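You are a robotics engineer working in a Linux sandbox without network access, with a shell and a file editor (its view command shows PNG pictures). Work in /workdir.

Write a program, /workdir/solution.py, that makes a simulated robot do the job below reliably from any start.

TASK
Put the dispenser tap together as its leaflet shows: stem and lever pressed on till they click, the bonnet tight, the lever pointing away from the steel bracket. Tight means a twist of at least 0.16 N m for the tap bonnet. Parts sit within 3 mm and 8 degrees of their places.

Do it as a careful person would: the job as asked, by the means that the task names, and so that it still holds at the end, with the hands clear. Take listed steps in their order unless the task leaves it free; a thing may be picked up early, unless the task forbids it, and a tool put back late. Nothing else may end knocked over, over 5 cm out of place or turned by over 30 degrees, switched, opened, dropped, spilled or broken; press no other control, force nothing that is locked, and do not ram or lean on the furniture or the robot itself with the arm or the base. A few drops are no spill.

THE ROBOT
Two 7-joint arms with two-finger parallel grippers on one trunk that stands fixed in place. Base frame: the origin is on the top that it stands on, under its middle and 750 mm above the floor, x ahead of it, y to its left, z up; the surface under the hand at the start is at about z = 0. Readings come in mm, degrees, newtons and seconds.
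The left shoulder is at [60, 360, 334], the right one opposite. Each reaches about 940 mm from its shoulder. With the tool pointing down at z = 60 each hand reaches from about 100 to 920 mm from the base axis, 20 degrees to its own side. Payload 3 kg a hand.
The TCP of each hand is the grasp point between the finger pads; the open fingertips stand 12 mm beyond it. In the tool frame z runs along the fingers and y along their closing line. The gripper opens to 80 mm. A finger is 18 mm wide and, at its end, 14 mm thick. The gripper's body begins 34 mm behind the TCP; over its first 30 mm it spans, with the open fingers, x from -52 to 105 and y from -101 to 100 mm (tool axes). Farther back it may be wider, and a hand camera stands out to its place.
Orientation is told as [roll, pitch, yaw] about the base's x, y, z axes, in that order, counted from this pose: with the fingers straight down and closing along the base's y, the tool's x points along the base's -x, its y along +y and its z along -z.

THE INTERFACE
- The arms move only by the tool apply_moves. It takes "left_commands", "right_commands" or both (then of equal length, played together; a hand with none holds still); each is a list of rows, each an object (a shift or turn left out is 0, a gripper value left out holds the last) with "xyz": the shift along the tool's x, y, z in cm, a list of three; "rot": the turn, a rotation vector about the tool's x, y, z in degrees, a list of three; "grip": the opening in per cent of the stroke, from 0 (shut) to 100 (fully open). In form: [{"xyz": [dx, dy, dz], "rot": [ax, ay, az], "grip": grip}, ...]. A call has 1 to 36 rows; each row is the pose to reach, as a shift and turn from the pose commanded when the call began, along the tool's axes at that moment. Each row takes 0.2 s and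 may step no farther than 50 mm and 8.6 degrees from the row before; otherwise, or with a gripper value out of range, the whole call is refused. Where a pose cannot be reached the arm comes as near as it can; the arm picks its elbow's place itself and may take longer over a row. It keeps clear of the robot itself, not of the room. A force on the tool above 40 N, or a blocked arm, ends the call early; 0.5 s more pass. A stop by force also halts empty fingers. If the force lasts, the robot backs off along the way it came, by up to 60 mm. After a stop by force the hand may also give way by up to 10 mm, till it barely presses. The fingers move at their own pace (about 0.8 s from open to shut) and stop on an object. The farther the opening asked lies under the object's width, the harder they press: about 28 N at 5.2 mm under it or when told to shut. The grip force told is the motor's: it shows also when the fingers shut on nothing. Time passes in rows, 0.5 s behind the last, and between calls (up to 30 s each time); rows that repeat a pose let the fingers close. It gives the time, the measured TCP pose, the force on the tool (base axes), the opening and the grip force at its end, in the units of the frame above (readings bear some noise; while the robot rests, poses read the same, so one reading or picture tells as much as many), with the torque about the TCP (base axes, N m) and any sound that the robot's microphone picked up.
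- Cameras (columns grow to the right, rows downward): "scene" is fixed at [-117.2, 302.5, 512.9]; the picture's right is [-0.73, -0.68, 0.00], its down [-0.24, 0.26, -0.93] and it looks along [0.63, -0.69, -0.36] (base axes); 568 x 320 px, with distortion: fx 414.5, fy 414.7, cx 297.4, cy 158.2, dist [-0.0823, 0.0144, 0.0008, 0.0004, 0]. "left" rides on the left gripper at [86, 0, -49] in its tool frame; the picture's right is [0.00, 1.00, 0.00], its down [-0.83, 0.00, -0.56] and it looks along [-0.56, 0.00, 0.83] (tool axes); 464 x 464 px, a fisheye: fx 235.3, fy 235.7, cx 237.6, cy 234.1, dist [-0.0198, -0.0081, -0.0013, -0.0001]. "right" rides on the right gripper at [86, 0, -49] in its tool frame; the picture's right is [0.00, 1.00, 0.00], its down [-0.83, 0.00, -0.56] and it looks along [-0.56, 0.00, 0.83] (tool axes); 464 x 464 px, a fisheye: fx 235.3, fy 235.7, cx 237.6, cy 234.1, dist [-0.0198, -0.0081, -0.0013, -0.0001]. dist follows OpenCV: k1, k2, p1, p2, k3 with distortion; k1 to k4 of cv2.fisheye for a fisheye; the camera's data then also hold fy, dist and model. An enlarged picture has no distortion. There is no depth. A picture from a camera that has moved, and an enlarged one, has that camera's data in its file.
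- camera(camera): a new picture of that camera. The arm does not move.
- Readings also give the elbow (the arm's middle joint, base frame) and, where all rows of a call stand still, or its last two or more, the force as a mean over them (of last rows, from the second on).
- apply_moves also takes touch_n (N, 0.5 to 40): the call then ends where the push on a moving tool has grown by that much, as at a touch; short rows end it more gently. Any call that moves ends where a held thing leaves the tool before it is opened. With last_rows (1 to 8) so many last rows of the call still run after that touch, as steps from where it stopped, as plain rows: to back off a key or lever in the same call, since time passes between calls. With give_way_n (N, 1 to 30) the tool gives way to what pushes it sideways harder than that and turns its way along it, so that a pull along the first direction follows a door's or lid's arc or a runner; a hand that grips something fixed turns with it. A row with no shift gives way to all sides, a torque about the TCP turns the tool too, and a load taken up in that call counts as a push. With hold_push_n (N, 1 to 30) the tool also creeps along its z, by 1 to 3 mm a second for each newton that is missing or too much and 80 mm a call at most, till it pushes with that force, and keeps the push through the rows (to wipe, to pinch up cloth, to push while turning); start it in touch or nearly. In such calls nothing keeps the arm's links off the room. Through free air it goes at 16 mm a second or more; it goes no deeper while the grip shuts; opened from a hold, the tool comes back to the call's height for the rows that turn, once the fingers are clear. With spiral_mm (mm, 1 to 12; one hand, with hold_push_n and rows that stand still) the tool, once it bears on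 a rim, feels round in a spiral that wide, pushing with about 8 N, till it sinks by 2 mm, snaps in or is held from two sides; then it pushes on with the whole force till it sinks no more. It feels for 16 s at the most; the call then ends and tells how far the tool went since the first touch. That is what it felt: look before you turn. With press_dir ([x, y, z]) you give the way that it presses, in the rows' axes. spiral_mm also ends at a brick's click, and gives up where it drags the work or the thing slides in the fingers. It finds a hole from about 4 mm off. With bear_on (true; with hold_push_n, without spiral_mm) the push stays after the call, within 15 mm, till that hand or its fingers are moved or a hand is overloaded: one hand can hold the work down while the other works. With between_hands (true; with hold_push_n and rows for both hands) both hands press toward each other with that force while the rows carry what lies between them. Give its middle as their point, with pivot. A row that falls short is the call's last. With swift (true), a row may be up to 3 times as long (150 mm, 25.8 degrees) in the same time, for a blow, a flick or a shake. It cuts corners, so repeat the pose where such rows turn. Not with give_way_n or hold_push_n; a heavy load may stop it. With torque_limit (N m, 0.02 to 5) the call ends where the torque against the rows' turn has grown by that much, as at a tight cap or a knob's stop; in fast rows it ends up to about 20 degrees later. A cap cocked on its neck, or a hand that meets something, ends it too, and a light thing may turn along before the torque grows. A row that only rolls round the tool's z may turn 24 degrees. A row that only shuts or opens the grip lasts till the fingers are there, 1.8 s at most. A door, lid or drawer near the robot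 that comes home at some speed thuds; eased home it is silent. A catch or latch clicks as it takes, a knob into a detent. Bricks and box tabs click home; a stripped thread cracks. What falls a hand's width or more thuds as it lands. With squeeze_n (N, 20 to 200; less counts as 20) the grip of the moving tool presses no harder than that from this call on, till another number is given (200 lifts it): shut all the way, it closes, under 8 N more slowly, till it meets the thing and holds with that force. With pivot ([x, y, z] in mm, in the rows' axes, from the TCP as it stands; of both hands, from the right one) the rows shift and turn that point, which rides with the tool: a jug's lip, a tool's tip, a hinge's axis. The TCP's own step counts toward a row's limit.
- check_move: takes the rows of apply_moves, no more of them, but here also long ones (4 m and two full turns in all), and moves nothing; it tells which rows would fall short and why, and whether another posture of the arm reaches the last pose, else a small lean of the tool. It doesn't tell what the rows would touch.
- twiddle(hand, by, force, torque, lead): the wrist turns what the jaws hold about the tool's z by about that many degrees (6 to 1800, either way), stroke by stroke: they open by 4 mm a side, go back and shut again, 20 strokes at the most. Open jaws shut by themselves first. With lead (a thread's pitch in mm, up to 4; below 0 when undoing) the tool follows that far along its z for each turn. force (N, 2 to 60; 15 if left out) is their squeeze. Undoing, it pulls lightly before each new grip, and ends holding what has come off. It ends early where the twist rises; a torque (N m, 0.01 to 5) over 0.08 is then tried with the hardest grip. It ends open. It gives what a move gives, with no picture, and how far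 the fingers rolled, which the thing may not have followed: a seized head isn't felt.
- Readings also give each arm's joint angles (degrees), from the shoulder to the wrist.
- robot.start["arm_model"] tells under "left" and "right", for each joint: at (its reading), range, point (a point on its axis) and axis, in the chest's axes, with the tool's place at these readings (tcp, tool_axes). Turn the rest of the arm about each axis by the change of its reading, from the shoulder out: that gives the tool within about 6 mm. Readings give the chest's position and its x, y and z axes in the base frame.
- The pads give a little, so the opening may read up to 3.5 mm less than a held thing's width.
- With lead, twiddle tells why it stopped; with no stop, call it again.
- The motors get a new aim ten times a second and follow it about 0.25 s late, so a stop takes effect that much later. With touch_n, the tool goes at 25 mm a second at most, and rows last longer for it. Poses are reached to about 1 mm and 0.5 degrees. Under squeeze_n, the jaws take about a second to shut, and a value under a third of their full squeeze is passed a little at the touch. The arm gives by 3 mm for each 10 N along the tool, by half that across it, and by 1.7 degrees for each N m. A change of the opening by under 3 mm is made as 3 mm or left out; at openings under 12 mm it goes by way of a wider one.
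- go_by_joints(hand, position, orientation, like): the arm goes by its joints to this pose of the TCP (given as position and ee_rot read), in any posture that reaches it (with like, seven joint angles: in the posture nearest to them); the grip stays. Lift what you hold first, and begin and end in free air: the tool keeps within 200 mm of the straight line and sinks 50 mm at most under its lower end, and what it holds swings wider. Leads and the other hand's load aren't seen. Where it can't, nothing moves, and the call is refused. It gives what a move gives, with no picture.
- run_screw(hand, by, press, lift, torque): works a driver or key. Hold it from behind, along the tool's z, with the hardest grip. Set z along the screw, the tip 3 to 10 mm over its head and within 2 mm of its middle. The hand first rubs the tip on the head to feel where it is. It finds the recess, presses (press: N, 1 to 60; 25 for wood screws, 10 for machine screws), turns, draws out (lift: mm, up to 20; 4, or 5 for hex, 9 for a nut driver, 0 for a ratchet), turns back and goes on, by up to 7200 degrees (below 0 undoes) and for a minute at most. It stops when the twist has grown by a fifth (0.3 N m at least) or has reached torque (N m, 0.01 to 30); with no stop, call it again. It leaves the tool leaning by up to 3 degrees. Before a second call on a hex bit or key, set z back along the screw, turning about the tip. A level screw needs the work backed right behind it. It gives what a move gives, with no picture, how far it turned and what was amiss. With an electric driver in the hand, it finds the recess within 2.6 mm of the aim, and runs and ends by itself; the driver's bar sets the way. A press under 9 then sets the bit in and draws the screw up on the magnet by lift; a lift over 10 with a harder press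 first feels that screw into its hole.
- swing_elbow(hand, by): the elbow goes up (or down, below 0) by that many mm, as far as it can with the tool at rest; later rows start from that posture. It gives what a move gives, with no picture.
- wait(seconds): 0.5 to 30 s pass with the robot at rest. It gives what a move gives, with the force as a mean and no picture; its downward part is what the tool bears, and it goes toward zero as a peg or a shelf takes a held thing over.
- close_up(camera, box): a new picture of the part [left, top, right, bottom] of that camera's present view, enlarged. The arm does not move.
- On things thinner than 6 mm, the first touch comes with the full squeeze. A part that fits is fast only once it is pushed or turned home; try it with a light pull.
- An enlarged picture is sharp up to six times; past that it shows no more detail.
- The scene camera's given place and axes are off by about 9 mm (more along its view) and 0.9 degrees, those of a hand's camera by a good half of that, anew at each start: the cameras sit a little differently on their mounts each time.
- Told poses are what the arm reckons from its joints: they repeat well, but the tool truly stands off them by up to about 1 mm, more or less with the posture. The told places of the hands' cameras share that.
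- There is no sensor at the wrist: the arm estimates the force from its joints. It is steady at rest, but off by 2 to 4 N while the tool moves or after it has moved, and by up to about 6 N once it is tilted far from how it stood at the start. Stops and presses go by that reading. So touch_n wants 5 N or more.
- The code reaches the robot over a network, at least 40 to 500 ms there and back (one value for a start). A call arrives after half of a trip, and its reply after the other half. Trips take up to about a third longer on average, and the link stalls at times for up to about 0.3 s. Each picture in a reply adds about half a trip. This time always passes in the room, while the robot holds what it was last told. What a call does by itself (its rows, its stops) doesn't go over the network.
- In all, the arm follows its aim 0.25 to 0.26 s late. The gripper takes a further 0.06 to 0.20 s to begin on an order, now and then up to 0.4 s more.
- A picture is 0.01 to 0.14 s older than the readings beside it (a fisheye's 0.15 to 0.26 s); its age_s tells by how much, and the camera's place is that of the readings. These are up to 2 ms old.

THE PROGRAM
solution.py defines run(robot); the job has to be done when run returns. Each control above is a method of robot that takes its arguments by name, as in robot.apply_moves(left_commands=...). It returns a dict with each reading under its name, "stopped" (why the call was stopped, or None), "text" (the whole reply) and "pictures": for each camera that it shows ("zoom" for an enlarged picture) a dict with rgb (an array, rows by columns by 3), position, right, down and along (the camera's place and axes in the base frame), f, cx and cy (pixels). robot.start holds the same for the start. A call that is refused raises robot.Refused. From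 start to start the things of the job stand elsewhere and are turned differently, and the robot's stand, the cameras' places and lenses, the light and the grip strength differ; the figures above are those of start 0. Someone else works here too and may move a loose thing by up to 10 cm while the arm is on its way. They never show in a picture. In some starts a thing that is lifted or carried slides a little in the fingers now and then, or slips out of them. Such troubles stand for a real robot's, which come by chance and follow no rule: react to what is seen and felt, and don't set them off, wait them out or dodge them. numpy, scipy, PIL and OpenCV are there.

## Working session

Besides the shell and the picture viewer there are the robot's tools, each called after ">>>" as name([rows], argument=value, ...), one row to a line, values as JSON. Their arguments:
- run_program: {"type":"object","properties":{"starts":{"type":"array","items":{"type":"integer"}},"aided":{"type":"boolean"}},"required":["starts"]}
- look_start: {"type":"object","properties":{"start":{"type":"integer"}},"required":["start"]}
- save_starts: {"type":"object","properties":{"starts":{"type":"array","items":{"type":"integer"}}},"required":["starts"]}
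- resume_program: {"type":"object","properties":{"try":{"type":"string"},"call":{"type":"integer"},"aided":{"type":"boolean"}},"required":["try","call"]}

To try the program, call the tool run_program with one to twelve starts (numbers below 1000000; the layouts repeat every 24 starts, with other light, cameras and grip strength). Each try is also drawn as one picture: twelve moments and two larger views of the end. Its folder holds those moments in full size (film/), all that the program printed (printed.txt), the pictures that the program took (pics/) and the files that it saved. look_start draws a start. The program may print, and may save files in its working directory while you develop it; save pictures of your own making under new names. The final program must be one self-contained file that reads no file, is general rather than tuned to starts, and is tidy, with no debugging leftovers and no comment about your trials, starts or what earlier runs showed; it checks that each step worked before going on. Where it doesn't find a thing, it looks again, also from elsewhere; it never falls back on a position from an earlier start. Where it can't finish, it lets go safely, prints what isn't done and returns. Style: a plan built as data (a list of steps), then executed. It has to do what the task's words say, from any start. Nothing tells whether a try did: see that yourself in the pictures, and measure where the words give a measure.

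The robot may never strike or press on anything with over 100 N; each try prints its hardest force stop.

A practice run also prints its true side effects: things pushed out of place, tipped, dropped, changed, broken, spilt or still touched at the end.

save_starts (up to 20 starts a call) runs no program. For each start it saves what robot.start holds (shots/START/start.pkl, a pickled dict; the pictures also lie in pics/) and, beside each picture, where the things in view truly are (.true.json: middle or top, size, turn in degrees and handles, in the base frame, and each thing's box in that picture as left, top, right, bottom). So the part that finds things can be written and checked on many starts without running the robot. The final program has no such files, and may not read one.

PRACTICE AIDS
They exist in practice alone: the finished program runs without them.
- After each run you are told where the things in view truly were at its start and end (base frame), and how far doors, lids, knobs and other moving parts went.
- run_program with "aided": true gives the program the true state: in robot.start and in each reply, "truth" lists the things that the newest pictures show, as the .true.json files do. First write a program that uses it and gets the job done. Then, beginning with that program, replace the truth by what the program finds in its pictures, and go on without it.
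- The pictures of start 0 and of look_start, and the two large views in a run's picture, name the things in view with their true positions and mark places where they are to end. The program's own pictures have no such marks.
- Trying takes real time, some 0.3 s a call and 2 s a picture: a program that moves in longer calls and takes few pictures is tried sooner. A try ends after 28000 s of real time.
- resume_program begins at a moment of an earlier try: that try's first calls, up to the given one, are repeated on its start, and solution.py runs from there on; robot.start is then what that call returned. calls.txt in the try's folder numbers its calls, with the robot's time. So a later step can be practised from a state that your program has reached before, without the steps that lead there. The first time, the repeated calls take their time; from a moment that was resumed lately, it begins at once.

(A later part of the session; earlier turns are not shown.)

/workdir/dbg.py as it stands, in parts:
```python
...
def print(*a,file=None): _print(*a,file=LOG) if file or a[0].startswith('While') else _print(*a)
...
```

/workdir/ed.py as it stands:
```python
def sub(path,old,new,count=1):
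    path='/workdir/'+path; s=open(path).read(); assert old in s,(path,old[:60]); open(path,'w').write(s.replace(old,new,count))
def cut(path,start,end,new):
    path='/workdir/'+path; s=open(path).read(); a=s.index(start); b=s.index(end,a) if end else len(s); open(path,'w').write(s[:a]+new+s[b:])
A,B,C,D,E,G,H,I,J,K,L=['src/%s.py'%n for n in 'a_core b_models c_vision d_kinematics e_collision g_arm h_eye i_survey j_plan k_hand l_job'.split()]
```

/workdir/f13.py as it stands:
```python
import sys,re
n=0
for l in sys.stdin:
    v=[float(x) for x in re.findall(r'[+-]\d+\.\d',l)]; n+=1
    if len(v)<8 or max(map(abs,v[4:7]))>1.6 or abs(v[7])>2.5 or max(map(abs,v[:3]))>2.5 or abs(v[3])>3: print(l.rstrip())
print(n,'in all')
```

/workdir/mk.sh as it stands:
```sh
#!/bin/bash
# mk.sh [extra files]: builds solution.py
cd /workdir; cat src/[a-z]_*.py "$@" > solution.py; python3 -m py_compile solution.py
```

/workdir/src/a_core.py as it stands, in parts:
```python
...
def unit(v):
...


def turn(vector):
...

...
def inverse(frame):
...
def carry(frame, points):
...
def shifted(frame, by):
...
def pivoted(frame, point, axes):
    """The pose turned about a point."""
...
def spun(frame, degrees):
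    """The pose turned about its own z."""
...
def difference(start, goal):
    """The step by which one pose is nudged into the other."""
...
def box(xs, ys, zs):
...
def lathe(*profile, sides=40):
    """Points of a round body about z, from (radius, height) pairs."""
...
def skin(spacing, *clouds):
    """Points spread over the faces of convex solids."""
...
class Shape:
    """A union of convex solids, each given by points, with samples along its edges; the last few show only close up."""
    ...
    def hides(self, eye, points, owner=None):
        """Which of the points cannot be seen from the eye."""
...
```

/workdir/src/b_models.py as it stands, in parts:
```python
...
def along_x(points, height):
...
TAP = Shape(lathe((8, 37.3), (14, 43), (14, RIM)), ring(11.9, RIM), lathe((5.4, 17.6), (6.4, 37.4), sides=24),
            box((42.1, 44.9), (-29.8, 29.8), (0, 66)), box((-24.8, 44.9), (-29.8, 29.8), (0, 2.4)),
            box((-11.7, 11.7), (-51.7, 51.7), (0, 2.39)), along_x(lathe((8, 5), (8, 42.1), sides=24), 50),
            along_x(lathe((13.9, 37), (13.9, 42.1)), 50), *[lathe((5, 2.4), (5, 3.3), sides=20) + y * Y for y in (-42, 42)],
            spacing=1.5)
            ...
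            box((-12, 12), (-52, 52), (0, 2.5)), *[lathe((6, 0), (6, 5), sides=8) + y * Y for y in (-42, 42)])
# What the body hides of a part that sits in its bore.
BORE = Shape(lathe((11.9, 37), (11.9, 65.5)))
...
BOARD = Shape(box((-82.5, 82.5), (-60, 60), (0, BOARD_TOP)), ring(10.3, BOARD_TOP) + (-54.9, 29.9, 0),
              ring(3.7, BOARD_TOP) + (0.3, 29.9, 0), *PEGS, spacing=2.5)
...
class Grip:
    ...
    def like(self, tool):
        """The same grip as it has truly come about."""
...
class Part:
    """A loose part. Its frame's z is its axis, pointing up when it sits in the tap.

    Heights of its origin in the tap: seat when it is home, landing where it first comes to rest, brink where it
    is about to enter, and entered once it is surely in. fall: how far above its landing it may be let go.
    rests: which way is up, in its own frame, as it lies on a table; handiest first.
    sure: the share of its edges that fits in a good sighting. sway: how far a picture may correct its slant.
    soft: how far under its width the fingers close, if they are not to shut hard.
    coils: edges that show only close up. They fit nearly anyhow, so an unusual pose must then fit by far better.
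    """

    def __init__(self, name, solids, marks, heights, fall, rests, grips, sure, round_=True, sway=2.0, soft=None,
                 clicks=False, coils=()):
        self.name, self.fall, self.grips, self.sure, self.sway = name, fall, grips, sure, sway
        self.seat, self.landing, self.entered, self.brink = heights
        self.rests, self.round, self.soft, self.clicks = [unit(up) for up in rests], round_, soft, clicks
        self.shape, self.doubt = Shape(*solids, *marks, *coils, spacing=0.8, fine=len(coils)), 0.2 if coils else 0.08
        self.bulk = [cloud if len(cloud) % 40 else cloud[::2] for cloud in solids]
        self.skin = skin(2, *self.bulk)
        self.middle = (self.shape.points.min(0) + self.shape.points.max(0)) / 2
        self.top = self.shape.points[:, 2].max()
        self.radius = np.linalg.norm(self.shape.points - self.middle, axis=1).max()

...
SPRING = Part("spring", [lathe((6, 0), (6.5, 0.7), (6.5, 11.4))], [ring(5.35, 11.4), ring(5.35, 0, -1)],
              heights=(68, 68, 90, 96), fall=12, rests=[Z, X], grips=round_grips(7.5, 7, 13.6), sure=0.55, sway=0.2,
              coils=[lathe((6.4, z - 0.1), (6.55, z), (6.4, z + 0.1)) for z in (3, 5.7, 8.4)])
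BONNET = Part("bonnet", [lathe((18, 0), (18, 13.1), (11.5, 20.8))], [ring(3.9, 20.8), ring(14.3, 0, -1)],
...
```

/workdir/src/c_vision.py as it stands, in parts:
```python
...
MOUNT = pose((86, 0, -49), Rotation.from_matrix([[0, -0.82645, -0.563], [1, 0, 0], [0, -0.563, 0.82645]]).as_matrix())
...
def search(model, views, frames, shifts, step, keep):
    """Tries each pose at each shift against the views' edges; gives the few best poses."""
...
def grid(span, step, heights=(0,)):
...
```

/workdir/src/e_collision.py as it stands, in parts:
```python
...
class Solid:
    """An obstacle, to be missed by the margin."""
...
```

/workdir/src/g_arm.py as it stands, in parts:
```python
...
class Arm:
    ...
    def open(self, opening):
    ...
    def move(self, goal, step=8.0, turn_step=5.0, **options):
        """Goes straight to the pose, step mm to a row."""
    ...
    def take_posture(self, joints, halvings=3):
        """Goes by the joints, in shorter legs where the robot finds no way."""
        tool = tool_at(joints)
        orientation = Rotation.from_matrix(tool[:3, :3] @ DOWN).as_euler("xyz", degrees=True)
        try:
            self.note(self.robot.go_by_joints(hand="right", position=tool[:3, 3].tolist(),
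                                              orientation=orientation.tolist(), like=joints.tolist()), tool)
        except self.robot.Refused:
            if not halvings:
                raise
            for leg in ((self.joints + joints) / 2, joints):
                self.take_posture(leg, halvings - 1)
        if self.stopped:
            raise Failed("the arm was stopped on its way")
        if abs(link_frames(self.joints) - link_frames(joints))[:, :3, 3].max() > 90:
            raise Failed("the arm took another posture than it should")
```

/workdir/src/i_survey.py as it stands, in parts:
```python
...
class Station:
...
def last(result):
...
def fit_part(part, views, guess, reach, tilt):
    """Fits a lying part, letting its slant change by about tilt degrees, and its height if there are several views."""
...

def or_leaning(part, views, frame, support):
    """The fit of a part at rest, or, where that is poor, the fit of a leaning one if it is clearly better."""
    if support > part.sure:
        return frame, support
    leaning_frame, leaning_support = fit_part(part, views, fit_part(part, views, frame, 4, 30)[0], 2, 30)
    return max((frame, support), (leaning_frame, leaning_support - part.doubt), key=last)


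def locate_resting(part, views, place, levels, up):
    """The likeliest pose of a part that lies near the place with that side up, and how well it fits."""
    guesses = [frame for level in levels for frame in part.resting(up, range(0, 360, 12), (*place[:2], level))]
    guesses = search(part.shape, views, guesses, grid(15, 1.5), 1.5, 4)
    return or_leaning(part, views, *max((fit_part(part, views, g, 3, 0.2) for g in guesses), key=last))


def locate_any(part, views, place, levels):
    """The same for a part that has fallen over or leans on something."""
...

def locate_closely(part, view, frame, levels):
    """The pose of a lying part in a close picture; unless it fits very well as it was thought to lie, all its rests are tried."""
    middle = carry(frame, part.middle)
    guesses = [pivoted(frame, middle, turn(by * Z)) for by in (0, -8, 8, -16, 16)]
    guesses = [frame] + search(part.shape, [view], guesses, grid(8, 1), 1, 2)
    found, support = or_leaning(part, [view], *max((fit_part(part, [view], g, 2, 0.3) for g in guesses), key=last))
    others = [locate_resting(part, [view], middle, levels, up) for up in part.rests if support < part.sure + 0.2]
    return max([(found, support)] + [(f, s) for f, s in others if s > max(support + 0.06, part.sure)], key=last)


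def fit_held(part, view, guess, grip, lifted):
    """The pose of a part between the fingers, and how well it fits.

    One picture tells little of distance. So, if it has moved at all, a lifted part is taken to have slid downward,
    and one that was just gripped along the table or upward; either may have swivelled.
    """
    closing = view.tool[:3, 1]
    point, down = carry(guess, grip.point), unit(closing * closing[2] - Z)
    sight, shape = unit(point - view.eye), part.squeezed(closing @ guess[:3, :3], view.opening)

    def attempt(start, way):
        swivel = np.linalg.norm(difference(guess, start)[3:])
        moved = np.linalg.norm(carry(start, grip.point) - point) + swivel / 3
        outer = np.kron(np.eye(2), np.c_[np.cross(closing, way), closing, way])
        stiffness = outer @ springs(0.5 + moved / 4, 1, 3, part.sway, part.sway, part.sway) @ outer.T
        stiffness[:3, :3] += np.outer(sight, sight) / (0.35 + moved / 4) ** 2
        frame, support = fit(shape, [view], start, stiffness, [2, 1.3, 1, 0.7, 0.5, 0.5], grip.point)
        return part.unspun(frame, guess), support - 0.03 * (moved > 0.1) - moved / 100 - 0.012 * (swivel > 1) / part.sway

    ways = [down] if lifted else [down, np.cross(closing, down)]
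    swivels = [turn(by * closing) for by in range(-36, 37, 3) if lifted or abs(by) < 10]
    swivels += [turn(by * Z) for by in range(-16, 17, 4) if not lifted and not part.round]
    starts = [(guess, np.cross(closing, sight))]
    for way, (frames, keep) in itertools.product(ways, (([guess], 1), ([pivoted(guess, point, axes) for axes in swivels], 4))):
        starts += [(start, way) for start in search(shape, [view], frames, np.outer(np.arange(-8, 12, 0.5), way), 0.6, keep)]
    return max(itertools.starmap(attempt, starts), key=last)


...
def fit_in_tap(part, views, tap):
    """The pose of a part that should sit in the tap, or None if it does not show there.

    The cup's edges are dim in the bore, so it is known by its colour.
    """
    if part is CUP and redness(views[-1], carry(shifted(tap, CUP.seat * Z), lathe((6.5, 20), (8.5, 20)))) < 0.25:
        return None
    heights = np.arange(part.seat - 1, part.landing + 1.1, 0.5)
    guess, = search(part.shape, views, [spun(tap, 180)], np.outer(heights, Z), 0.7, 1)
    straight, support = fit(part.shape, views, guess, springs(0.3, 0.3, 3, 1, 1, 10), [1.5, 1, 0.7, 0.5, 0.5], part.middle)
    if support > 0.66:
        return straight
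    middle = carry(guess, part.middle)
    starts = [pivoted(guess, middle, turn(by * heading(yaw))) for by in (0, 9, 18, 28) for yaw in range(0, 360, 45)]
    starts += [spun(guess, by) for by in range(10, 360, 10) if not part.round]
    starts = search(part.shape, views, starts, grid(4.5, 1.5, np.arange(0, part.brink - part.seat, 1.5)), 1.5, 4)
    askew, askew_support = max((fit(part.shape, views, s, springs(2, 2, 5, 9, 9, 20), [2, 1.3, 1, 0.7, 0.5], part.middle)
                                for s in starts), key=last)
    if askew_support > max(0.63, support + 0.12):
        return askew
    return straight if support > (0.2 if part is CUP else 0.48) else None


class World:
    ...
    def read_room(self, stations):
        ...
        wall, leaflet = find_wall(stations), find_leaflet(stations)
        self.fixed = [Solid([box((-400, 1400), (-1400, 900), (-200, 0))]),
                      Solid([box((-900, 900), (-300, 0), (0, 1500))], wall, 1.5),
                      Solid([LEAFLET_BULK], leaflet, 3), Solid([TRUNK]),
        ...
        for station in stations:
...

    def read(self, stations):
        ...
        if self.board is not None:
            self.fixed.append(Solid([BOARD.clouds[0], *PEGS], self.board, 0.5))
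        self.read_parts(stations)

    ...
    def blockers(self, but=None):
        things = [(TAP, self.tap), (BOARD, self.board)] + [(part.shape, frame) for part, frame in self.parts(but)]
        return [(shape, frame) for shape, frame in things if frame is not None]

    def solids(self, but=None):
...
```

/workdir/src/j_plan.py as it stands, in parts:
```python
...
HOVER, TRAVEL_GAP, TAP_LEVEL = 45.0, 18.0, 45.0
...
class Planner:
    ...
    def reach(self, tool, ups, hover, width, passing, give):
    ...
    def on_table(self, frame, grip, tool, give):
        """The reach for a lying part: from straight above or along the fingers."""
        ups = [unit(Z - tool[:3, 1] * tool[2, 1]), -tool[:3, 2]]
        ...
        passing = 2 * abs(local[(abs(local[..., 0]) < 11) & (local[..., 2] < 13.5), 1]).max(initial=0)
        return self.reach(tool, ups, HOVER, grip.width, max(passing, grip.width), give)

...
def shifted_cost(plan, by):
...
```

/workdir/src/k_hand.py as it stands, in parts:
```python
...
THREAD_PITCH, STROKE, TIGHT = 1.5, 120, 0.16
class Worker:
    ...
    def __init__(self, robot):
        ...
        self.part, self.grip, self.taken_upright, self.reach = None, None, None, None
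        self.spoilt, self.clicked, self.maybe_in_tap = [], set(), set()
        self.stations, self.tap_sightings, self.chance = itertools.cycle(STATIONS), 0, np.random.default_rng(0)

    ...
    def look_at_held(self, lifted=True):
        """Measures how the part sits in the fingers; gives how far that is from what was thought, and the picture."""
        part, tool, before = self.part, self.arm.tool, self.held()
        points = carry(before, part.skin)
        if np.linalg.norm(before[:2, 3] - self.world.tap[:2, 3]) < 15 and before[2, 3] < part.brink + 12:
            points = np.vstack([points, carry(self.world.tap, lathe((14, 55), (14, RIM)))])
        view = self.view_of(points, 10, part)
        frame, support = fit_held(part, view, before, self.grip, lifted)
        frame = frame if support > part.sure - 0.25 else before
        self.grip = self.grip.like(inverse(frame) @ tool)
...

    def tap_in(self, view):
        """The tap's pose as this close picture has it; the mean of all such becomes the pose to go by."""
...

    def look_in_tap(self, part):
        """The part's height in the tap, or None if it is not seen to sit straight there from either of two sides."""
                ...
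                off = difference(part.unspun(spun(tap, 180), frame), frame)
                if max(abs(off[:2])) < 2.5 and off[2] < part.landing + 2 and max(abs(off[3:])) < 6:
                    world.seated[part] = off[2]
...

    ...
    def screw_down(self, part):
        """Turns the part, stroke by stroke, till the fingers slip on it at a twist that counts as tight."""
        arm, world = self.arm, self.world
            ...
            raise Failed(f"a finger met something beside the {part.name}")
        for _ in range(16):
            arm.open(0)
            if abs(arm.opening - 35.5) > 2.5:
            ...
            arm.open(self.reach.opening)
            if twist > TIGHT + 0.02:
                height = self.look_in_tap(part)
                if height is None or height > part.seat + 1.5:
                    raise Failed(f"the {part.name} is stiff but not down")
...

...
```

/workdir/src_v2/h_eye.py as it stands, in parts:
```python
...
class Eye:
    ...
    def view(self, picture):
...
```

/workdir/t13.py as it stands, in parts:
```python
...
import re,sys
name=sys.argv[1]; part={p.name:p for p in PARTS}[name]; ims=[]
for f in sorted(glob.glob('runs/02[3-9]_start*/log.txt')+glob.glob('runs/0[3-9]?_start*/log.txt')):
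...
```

```bash
cd /workdir && python3 - <<'EOF'
from ed import *
sub(B,'''# What the body hides of a part''','''NUT = Shape(along_x(lathe((15, 45), (15, 54), sides=16), 50), along_x(lathe((9, 54), (9, 64), sides=16), 50))
# What the body hides of a part''')
sub(I,'things = [(TAP, self.tap), (BOARD, self.board)]','things = [(TAP, self.tap), (NUT, self.tap), (BOARD, self.board)]')
sub(I,'Solid([box((-400, 1400), (-1400, 900), (-200, 0))]),','Solid([box((-400, 1400), (-1400, 900), (-200, 0))], margin=0.8),')
sub(I,'self.board, 0.5))','self.board, 0.8))')
cut(I,'def locate_closely','def fit_held','''def locate_closely(part, view, frame, levels):
    """The pose of a lying part in a close picture; unless it fits very well as it was thought to lie, other ways are tried."""
    middle = carry(frame, part.middle)
    guesses = [pivoted(frame, middle, turn(by * Z)) for by in (0, -8, 8, -16, 16)]
    guesses = [frame] + search(part.shape, [view], guesses, grid(8, 1), 1, 2)
    found, support = max((fit_part(part, [view], g, 2, 0.3) for g in guesses), key=last)
    if support > part.sure + 0.2:
        return found, support
    others = [locate_resting(part, [view], middle, levels, up) for up in part.rests]
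    others = [(f, s) for f, s in others if s > max(support + 0.06, part.sure + 0.05)]
    return or_leaning(part, [view], *max([(found, support), *others], key=last), part.sure + 0.2)


''')
cut(I,'def or_leaning','    leaning_frame, leaning_support','''def or_leaning(part, views, frame, support, enough):
    """The fit of a part at rest, or, where that is not good enough, the fit of a leaning one if it is clearly better."""
    if support > enough:
        return frame, support
''')
sub(I,'for g in guesses), key=last))\n\n\ndef locate_any','for g in guesses), key=last), part.sure)\n\n\ndef locate_any')
sub(G,'''            if not halvings:
                raise
            for leg in ((self.joints + joints) / 2, joints):
                self.take_posture(leg, halvings - 1)
''','''            if halvings:
                for leg in ((self.joints + joints) / 2, joints):
                    self.take_posture(leg, halvings - 1)
            else:
                self.move(tool, 12)
''')
sub(G,'"""Goes by the joints, in shorter legs where the robot finds no way."""','"""Goes by the joints; where the robot finds no way, in shorter legs, and the shortest of them straight."""')
sub(K,'''        for _ in range(16):
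            arm.open(0)''','''        stiff = 0
        for _ in range(24):
            arm.open(0)''')
sub(K,'''            if twist > TIGHT + 0.02:
                height = self.look_in_tap(part)
                if height is None or height > part.seat + 1.5:''','''            stiff = stiff + 1 if twist > TIGHT + 0.02 else 0
            if stiff == 2:
                height = self.look_in_tap(part)
                if height is None or height > part.seat + 1.1:''')
sub(K,'till the fingers slip on it at a twist that counts as tight."""','till twice in a row the fingers slip on it at a twist that counts as tight."""')
# spring play
sub(B,'''    coils: edges''','''    play: how far off the axis it may sit. coils: edges''')
sub(B,'''They fit nearly anyhow, so an unusual pose must then fit by far better.''','''As they fit nearly anyhow,
    an unusual pose must then fit by far better.''')
sub(B,'clicks=False, coils=()):','clicks=False, play=0.0, coils=()):')
sub(B,'''self.grips, self.sure, self.sway = name, fall, grips, sure, sway''','''self.grips, self.sure, self.sway, self.play = name, fall, grips, sure, sway, play''')
sub(B,'''sway=0.2,
              coils=''','''sway=0.2,
              play=1.6, coils=''')
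sub(I,'[spun(tap, 180)], np.outer(heights, Z), 0.7, 1)','[spun(tap, 180)], grid(part.play, 0.8, heights), 0.7, 1)')
sub(K,'if max(abs(off[:2])) < 2.5 and off[2] < part.landing + 2 and','if max(abs(off[:2])) < 2.5 + part.play / 2 and off[2] < part.landing + 2 + part.play and')
sub(J,'''        return self.reach(tool, ups, HOVER, grip.width, max(passing, grip.width), give)''','''        eye, points = carry(shifted(tool, 30 * ups[0]), MOUNT[:3, 3]), carry(frame, self.part.skin[::8])
        hidden = np.any([shape.hides(eye, carry(inverse(at), points)) for shape, at in self.world.blockers(self.part)], axis=0)
        return shifted_cost(self.reach(tool, ups, HOVER, grip.width, max(passing, grip.width), give), 8 * hidden.mean())''')
sub(J,'''        hidden = np.any([shape.hides(eye, carry(inverse(at), points)) for shape, at in self.world.blockers(self.part)], axis=0)''','''        hidden = np.any([solid.shape.hides(eye, points) for solid in self.solids[1:]], axis=0) * (frame[2, 3] < TAP_LEVEL)''')
sub(J,'"""The reach for a lying part: from straight above or along the fingers."""','"""The reach for a lying part: from straight above or along the fingers, if possible with the part in sight."""')
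EOF
(for p in spring "seal cup" bonnet; do python3 t13.py "$p" 25 28 34 > "v/h_$p.txt"; done &  for p in stem lever; do python3 t13.py "$p" 25 34 > v/h_$p.txt; done; wait); for p in spring "seal cup" bonnet stem lever; do echo == $p; python3 f13.py < "v/h_$p.txt" | cut -c1-120| tail -9; grep " L " "v/h_$p.txt" | sed 's/.*sup //' | awk '{print $1}' | sort -n | tr '\n' ' ' | cut -c1-150; echo; done; python3 t24.py 34 | awk '$5<0.75'
```

```text
== spring
34 66 o18   p   5 guess [-0.7 -0.1 +0.2]  +0.0 fit [-0.8 -0.1 -0.2]  +6.0 sup 0.74 (0.85)
34 66 o19 L p   5 guess [-0.9 -0.0 +0.9]  +5.8 fit [-1.1 +0.1 +0.7]  +5.8 sup 0.76 (0.76)
34 66 o20 L p   5 guess [-0.6 +0.2 +0.3]  +5.8 fit [-0.7 +0.5 +0.3]  +5.8 sup 0.63 (0.69)
34 70 o20   p  45 guess [+6.1 -0.3 -3.3] +48.2 fit [+6.5 -0.7 -2.7] +48.2 sup 0.33 (0.44)
34 70 o21 L p  45 guess [+7.5 -1.3 -3.3] -77.7 fit [+7.1 -0.6 -3.8] -77.7 sup 0.31 (0.43)
34 70 o22 L p  45 guess [+5.8 -0.2 -4.0] -77.8 fit [+5.9 -0.1 -4.0] -77.8 sup 0.31 (0.47)
34 70 o23 L p  12 guess [+6.6 +0.6 -4.3] -12.2 fit [+6.4 +0.7 -4.5] -12.2 sup 0.35 (0.51)
34 70 o24 L p  12 guess [+6.2 +0.7 -4.1] -12.2 fit [+6.2 +0.7 -4.1] -12.2 sup 0.28 (0.47)
59 in all
0.28 0.31 0.31 0.35 0.60 0.61 0.61 0.63 0.63 0.65 0.66 0.67 0.67 0.67 0.67 0.68 0.69 0.69 0.69 0.70 0.71 0.71 0.72 0.72 0.73 0.74 0.74 0.75 0.75 0.76 

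== seal cup
25  3 o11 L p  66 guess [+0.5 +0.5 +0.2]  -2.6 fit [+0.6 +0.4 +0.2]  -2.6 sup 0.98 (0.60)
25  3 o15 L p  75 guess [+0.0 +0.6 -1.0]  +0.6 fit [+2.0 +0.6 -1.8]  +3.0 sup 0.78 (0.47)
25  3 o16 L p  75 guess [+1.6 +0.6 -1.4]  +3.0 fit [+1.6 +0.5 -1.5]  +2.6 sup 0.86 (0.50)
28 71 o5    p  50 guess [-0.4 -0.0 -0.4]  -0.9 fit [+1.5 +0.1 -1.7]  +1.5 sup 0.69 (0.70)
28 71 o7  L p  52 guess [+1.7 +0.2 -1.4]  -2.8 fit [+2.0 +0.2 -1.1]  +0.1 sup 0.87 (0.86)
34 71 o2    p -19 guess [-0.4 +0.4 +3.5]  -1.9 fit [-0.9 +0.4 +0.4]  -1.8 sup 0.55 (0.56)
34 71 o3  L p -26 guess [+1.6 +0.7 +0.1]  -0.8 fit [+1.7 +0.7 +0.1]  -0.7 sup 0.79 (0.62)
34 71 o7    p   5 guess [-0.6 -2.2 +0.9]  -2.9 fit [+0.7 -2.3 -0.5]  -0.2 sup 0.63 (0.66)
72 in all
0.55 0.57 0.66 0.68 0.71 0.73 0.73 0.74 0.76 0.76 0.77 0.78 0.79 0.79 0.82 0.82 0.83 0.85 0.85 0.85 0.85 0.85 0.86 0.86 0.86 0.87 0.87 0.89 0.89 0.90 

== bonnet
25  2 o26 L p -10 guess [+0.9 +0.1 -1.4]  -4.9 fit [+0.7 +0.1 -0.5]  -1.0 sup 0.80 (0.84)
28 60 o30 L p  16 guess [-0.7 -0.2 -1.5]  -3.8 fit [-0.4 -0.4 -0.6]  +0.0 sup 0.86 (0.89)
28 71 o23   p  -9 guess [-0.5 -0.7 +1.7]  -4.5 fit [-1.1 -0.1 +0.4]  -0.9 sup 0.86 (0.89)
28 71 o24 L p  -9 guess [+0.9 +0.1 -0.7]  -4.0 fit [+1.1 +0.5 +0.2]  -0.7 sup 0.86 (0.89)
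28 71 o27   p  -5 guess [+2.1 +0.1 -0.5]  +0.3 fit [+1.9 +0.0 -0.3]  +0.5 sup 0.90 (0.92)
34 61 o25   p -26 guess [-0.5 -0.5 +0.1]  +0.1 fit [-0.0 -0.4 +0.5]  +5.4 sup 0.76 (0.78)
34 61 o26 L p -26 guess [-0.3 +0.1 +0.2]  +5.6 fit [-0.6 -0.0 -0.1]  +2.6 sup 0.77 (0.81)
34 71 o27 L p -15 guess [+0.4 -1.6 +0.4]  -0.7 fit [+0.3 -1.8 +0.4]  -0.9 sup 0.75 (0.78)
49 in all
0.75 0.77 0.78 0.79 0.80 0.80 0.80 0.82 0.82 0.83 0.83 0.84 0.84 0.84 0.85 0.85 0.85 0.85 0.86 0.86 0.86 0.86 0.87 0.87 0.88 0.89 0.90 0.90 0.91 0.91 

== stem
34 62 o9  L p  90 guess [-3.0 +0.5 +0.6]  +0.1 fit [-1.2 +0.5 +0.2]  +0.1 sup 0.82 (0.84)
34 66 o8    p 121 guess [-0.4 -0.4 +1.9]  +6.3 fit [-0.5 -0.3 -0.1]  +1.0 sup 0.73 (0.78)
34 70 o14   p  90 guess [+2.7 -0.2 -0.5]  +1.2 fit [+1.9 -0.2 -1.7]  -0.6 sup 0.71 (0.76)
34 70 o15 L p  90 guess [+3.3 -0.2 -2.5]  +0.7 fit [+3.3 -0.2 -2.3]  +1.5 sup 0.76 (0.89)
34 70 o16 L p  89 guess [+3.1 +0.2 -1.8]  +1.8 fit [+3.1 +0.2 -1.8]  +2.0 sup 0.73 (0.85)
34 71 o13   p  90 guess [-1.4 -0.8 +1.1]  +1.5 fit [-1.7 -0.8 +0.6]  +0.8 sup 0.83 (0.89)
34 71 o14 L p  90 guess [-2.2 -0.7 -0.8]  +0.1 fit [-2.2 -0.8 -0.7]  +0.1 sup 0.82 (0.86)
34 71 o15 L p  90 guess [-1.7 -0.4 -0.9]  +0.1 fit [-1.7 -0.4 -0.9]  +0.1 sup 0.83 (0.88)
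55 in all
0.52 0.73 0.73 0.76 0.77 0.81 0.81 0.82 0.82 0.82 0.83 0.83 0.83 0.85 0.85 0.85 0.86 0.87 0.87 0.88 0.88 0.89 0.89 0.89 0.90 0.90 0.90 0.91 0.91 0.91 

== lever
34 66 o34 L p -22 guess [-4.3 -0.3 +1.8]  -2.9 fit [-4.3 -0.3 +1.9]  -2.8 sup 0.57 (0.58)
34 66 o35 L p -25 guess [-4.4 -1.1 +2.0]  -3.0 fit [-4.4 -1.1 +2.0]  -3.0 sup 0.60 (0.69)
34 66 o36 L p -26 guess [-4.2 -0.2 +2.3]  -3.3 fit [-4.2 -0.2 +2.3]  -3.3 sup 0.56 (0.62)
34 66 o37 L p -26 guess [-4.6 -0.9 +2.3]  -3.0 fit [-4.4 -0.8 +2.6]  -0.9 sup 0.60 (0.57)
34 68 o31   p  -6 guess [-2.8 -0.3 +1.1]  -1.4 fit [-3.0 +0.8 +0.7]  -1.0 sup 0.63 (0.65)
34 68 o32 L p  -6 guess [-2.5 +0.7 -0.6]  -4.8 fit [-2.5 +0.4 -0.3]  -4.1 sup 0.62 (0.65)
34 68 o33 L p  -5 guess [-2.5 -0.2 +0.2]  -3.9 fit [-0.8 -0.2 +0.8]  +1.2 sup 0.61 (0.64)
34 71 o32   p  30 guess [-0.0 +0.2 +0.1]  +0.1 fit [+0.6 -0.7 +0.5]  +2.9 sup 0.75 (0.77)
34 in all
0.51 0.56 0.57 0.60 0.60 0.61 0.62 0.73 0.74 0.75 0.78 0.78 0.79 0.79 0.79 0.80 0.81 0.81 0.82 0.82 0.85 0.86 0.90 0.90 

34 61 7 stem 0.12 (0.33) err 12.9 tilt 98/98 0s
34 61 17 spri 0.73 (0.81) err 0.7 tilt 0/0 1s
34 61 18 spri 0.66 (0.73) err 1.4 tilt 0/0 1s
34 62 13 spri 0.74 (0.61) err 0.6 tilt 0/0 1s
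34 62 27 bonn 0.21 (0.21) err 79.3 tilt 0/0 1s
34 66 30 leve 0.64 (0.58) err 3.6 tilt 1/3 3s
34 66 31 leve 0.59 (0.62) err 5.0 tilt 1/3 3s
34 68 29 leve 0.70 (0.70) err 0.3 tilt 22/22 2s
34 70 0 seal 0.42 (0.53) err 1.1 tilt 0/0 0s
34 70 18 spri 0.73 (0.66) err 0.5 tilt 0/0 1s
34 70 19 spri 0.68 (0.60) err 0.9 tilt 0/0 1s
```

```bash
cd /workdir && python3 - <<'EOF'
from ed import *
cut(I,'    leaning_frame, leaning_support','def locate_resting','''    sight = unit(carry(frame, part.middle) - views[0].eye)
    starts = [shifted(frame, by * sight) for by in ((0,) if len(views) > 1 else (0, 2, -2, -4, -6))]
    fits = [fit_part(part, views, fit_part(part, views, start, 4, 30)[0], 2, 30) for start in starts]
    return max([(frame, support)] + [(f, s - part.doubt) for f, s in fits if carry(f, part.skin)[:, 2].min() > -2.5], key=last)


''')
sub(I,'''    return max(itertools.starmap(attempt, starts), key=last)
''','''    best = max(itertools.starmap(attempt, starts), key=last)
    if best[1] < part.sure + 0.1:
        best = max([best] + [attempt(shifted(best[0], by * sight), down) for by in (-6, -4, -2, 2, 4, 6)], key=last)
    return best
''')
sub(I,'''either may have swivelled.
''','''either may have swivelled. Other distances are tried last.
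''')
EOF
(for p in spring "seal cup" bonnet; do python3 t13.py "$p" 25 28 34 > "v/h_$p.txt"; done &  for p in stem lever; do python3 t13.py "$p" 25 34 > v/h_$p.txt; done; wait); for p in spring "seal cup" stem lever; do echo == $p; python3 f13.py < "v/h_$p.txt" | cut -c1-120| grep -v "^34 70" | tail -8; done; python3 t24.py 34 | awk '$5<0.75 || $8>1.9 || $4=="leve"'
```

```text
== spring
34 62 o16 L p  10 guess [+0.7 +0.2 -3.0]  -0.7 fit [-0.1 +0.2 +1.0]  -0.7 sup 0.75 (0.77)
34 62 o23   p  15 guess [-2.2 +0.5 -0.1]  +6.6 fit [-2.1 +0.8 +0.1]  +6.6 sup 0.76 (0.78)
34 62 o24 L p  15 guess [-1.3 +0.7 +0.1]  -5.8 fit [-1.0 +0.5 +0.6]  -5.8 sup 0.83 (0.83)
34 62 o25 L p  15 guess [-1.2 +0.7 +0.7]  -5.8 fit [-1.1 +0.6 +0.8]  -5.8 sup 0.83 (0.82)
34 66 o18   p   5 guess [-0.7 -0.1 +0.2]  +0.0 fit [-0.8 -0.1 -0.2]  +6.0 sup 0.74 (0.85)
34 66 o19 L p   5 guess [-0.9 -0.0 +0.9]  +5.8 fit [-1.1 +0.1 +0.7]  +5.8 sup 0.76 (0.76)
34 66 o20 L p   5 guess [-0.6 +0.2 +0.3]  +5.8 fit [-2.5 +0.5 +1.2]  +5.8 sup 0.67 (0.69)
59 in all
== seal cup
28 71 o6  L p  53 guess [+3.3 +0.7 -1.9]  -2.5 fit [+3.2 +0.7 -1.9]  -2.2 sup 0.82 (0.85)
28 71 o7  L p  52 guess [+3.4 +0.3 -2.3]  -2.4 fit [+3.4 +0.3 -2.3]  -2.2 sup 0.84 (0.86)
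34 71 o2    p -19 guess [-0.4 +0.4 +3.5]  -1.9 fit [+2.5 +0.4 -1.1]  -1.4 sup 0.75 (0.56)
34 71 o3  L p -26 guess [+4.9 +0.7 -1.4]  -0.6 fit [+3.0 +0.7 -0.5]  -0.2 sup 0.73 (0.62)
34 71 o7    p   5 guess [-0.6 -2.2 +0.9]  -2.9 fit [+3.4 -2.2 -1.9]  +0.0 sup 0.72 (0.66)
34 71 o8  L p   2 guess [+2.1 -0.3 -2.1]  -0.8 fit [+2.1 -0.2 -2.1]  -0.6 sup 0.76 (0.69)
34 71 o9  L p   2 guess [+2.0 +0.0 -1.4]  -0.6 fit [+2.0 +0.0 -1.4]  -0.5 sup 0.77 (0.73)
72 in all
== stem
34 61 o9    p 111 guess [-1.4 -0.0 +2.2]  +0.3 fit [-1.4 -0.0 +2.2]  +0.3 sup 0.00 (0.00)
34 62 o8    p  90 guess [+4.0 +0.3 +0.3]  +2.3 fit [-2.0 +0.4 +1.5]  +1.5 sup 0.74 (0.80)
34 62 o9  L p  90 guess [-3.0 +0.5 +0.6]  +0.1 fit [-1.2 +0.5 +0.2]  +0.1 sup 0.82 (0.84)
34 66 o8    p 121 guess [-0.4 -0.4 +1.9]  +6.3 fit [-0.5 -0.3 -0.1]  +1.0 sup 0.73 (0.78)
34 71 o13   p  90 guess [-1.4 -0.8 +1.1]  +1.5 fit [-1.7 -0.8 +0.6]  +0.8 sup 0.83 (0.89)
34 71 o14 L p  90 guess [-2.2 -0.7 -0.8]  +0.1 fit [-2.2 -0.8 -0.7]  +0.1 sup 0.82 (0.86)
34 71 o15 L p  90 guess [-1.7 -0.4 -0.9]  +0.1 fit [-1.7 -0.4 -0.9]  +0.1 sup 0.83 (0.88)
55 in all
== lever
34 66 o35 L p -25 guess [+1.6 -0.2 +1.2]  -4.8 fit [+1.6 -0.2 +1.2]  -4.9 sup 0.76 (0.69)
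34 66 o36 L p -26 guess [+1.8 +0.7 +1.5]  -6.1 fit [+1.9 +0.8 +1.7]  -6.5 sup 0.71 (0.62)
34 66 o37 L p -26 guess [+1.6 +0.1 +1.7]  -6.8 fit [-0.3 +0.0 -0.1]  +0.2 sup 0.63 (0.57)
34 68 o31   p  -6 guess [-2.8 -0.3 +1.1]  -1.4 fit [-3.0 +0.8 +0.7]  -1.0 sup 0.63 (0.65)
34 68 o32 L p  -6 guess [-2.5 +0.7 -0.6]  -4.8 fit [-2.5 +0.4 -0.3]  -4.1 sup 0.62 (0.65)
34 68 o33 L p  -5 guess [-2.5 -0.2 +0.2]  -3.9 fit [+0.9 -0.2 -0.3]  -0.2 sup 0.73 (0.64)
34 71 o32   p  30 guess [-0.0 +0.2 +0.1]  +0.1 fit [+0.6 -0.7 +0.5]  +2.9 sup 0.75 (0.77)
34 in all
34 61 7 stem 0.13 (0.33) err 14.2 tilt 88/98 0s
34 61 17 spri 0.73 (0.81) err 0.7 tilt 0/0 2s
34 61 18 spri 0.66 (0.73) err 1.4 tilt 0/0 1s
34 61 34 leve 0.90 (0.92) err 0.4 tilt 22/22 0s
34 61 35 leve 0.79 (0.82) err 0.4 tilt 22/22 3s
34 62 13 spri 0.74 (0.61) err 0.6 tilt 0/0 1s
34 62 27 bonn 0.21 (0.21) err 79.3 tilt 0/0 2s
34 62 35 leve 0.89 (0.89) err 0.1 tilt 22/22 0s
34 62 36 leve 0.89 (0.89) err 0.2 tilt 22/22 0s
34 66 30 leve 0.77 (0.58) err 1.2 tilt 3/3 4s
34 66 31 leve 0.70 (0.62) err 0.6 tilt 2/3 4s
34 68 29 leve 0.70 (0.70) err 0.3 tilt 22/22 3s
34 68 30 leve 0.76 (0.79) err 0.1 tilt 22/22 3s
34 70 0 seal 0.42 (0.53) err 1.1 tilt 0/0 1s
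34 70 18 spri 0.73 (0.66) err 0.5 tilt 0/0 2s
34 70 19 spri 0.68 (0.60) err 0.9 tilt 0/0 2s
34 71 11 stem 0.88 (0.89) err 2.0 tilt 98/98 0s
34 71 12 stem 0.88 (0.87) err 2.4 tilt 99/98 0s
34 71 30 leve 0.83 (0.84) err 0.9 tilt 22/22 0s
34 71 31 leve 0.85 (0.87) err 1.1 tilt 22/22 0s
```

```bash
cd /workdir && python3 - <<'EOF'
from ed import *
sub(I,'if best[1] < part.sure + 0.1:','if best[1] < part.sure + 0.1 and part.crisp:')
sub(B,'''        self.bulk = [cloud''','''        self.crisp = soft is None and not coils
        self.bulk = [cloud''')
EOF
cat > st.py <<'EOF'
import sys,re,numpy as np
V=[]
for l in sys.stdin:
    v=[float(x) for x in re.findall(r'[+-]\d+\.\d',l)]; s=float(re.search(r'sup (\S+)',l).group(1))
    if l.startswith('34 70'): print(s,end=' '); continue
    if len(v)>=8 and s>0: V.append(v[4:8]+[s])
V=np.array(V); print('rms',np.sqrt((V[:,:4]**2).mean(0)).round(2),'max',abs(V[:,:4]).max(0),'sup',np.sort(V[:,4])[:5])
EOF
sed 's/^name=sys.argv\[1\];/SPRING.shape=Shape(*SPRING.shape.clouds[:3],spacing=0.8)\nname=sys.argv[1];/' t13.py > t13b.py
(python3 t13.py spring 25 28 34 | python3 st.py > v/a.txt & python3 t13b.py spring 25 28 34 | python3 st.py > v/b.txt; wait); cat v/a.txt v/b.txt
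```

```text
0.33 0.31 0.31 0.35 0.28 rms [0.81 0.54 0.49 2.19] max [2.1 1.5 1.7 6.6] sup [0.6  0.61 0.61 0.63 0.63]
0.33 0.33 0.44 0.41 0.4 rms [0.79 0.53 0.5  1.91] max [2.  1.6 1.5 6.6] sup [0.51 0.6  0.61 0.62 0.63]
```

```bash
cd /workdir && python3 - <<'EOF'
from ed import *
cut(K,'        """Measures how the part sits in the fingers;','        part, tool, before','''        """Measures how the part sits in the fingers; gives how far that is from what was thought, and the picture.

        If a lifted part cannot be made out, its grip counts as a rough one, so that it is laid down and taken anew.
        """
''')
cut(K,'        frame = frame if support > part.sure - 0.25','    def tap_in','''        seen = support > part.sure - 0.15
        frame = frame if seen else before
        self.grip = self.grip.like(inverse(frame) @ tool)
        view.blockers = [view.blockers[0], (part.shape, frame)]
        if lifted and not seen and self.grip.firm and self.doubted.count(part) < 2:
            self.doubted.append(part)
            self.grip.firm, self.grip.rough = False, True
            return np.inf, view
        return abs(difference(before, frame) / (1, 1, 1, 2, 2, 2)).max(), view

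''')
sub(K,'self.spoilt, self.clicked, self.maybe_in_tap = [], set(), set()','self.spoilt, self.doubted, self.clicked, self.maybe_in_tap = [], [], set(), set()')
EOF
./mk.sh dbg.py
```

```text
(no output)
```

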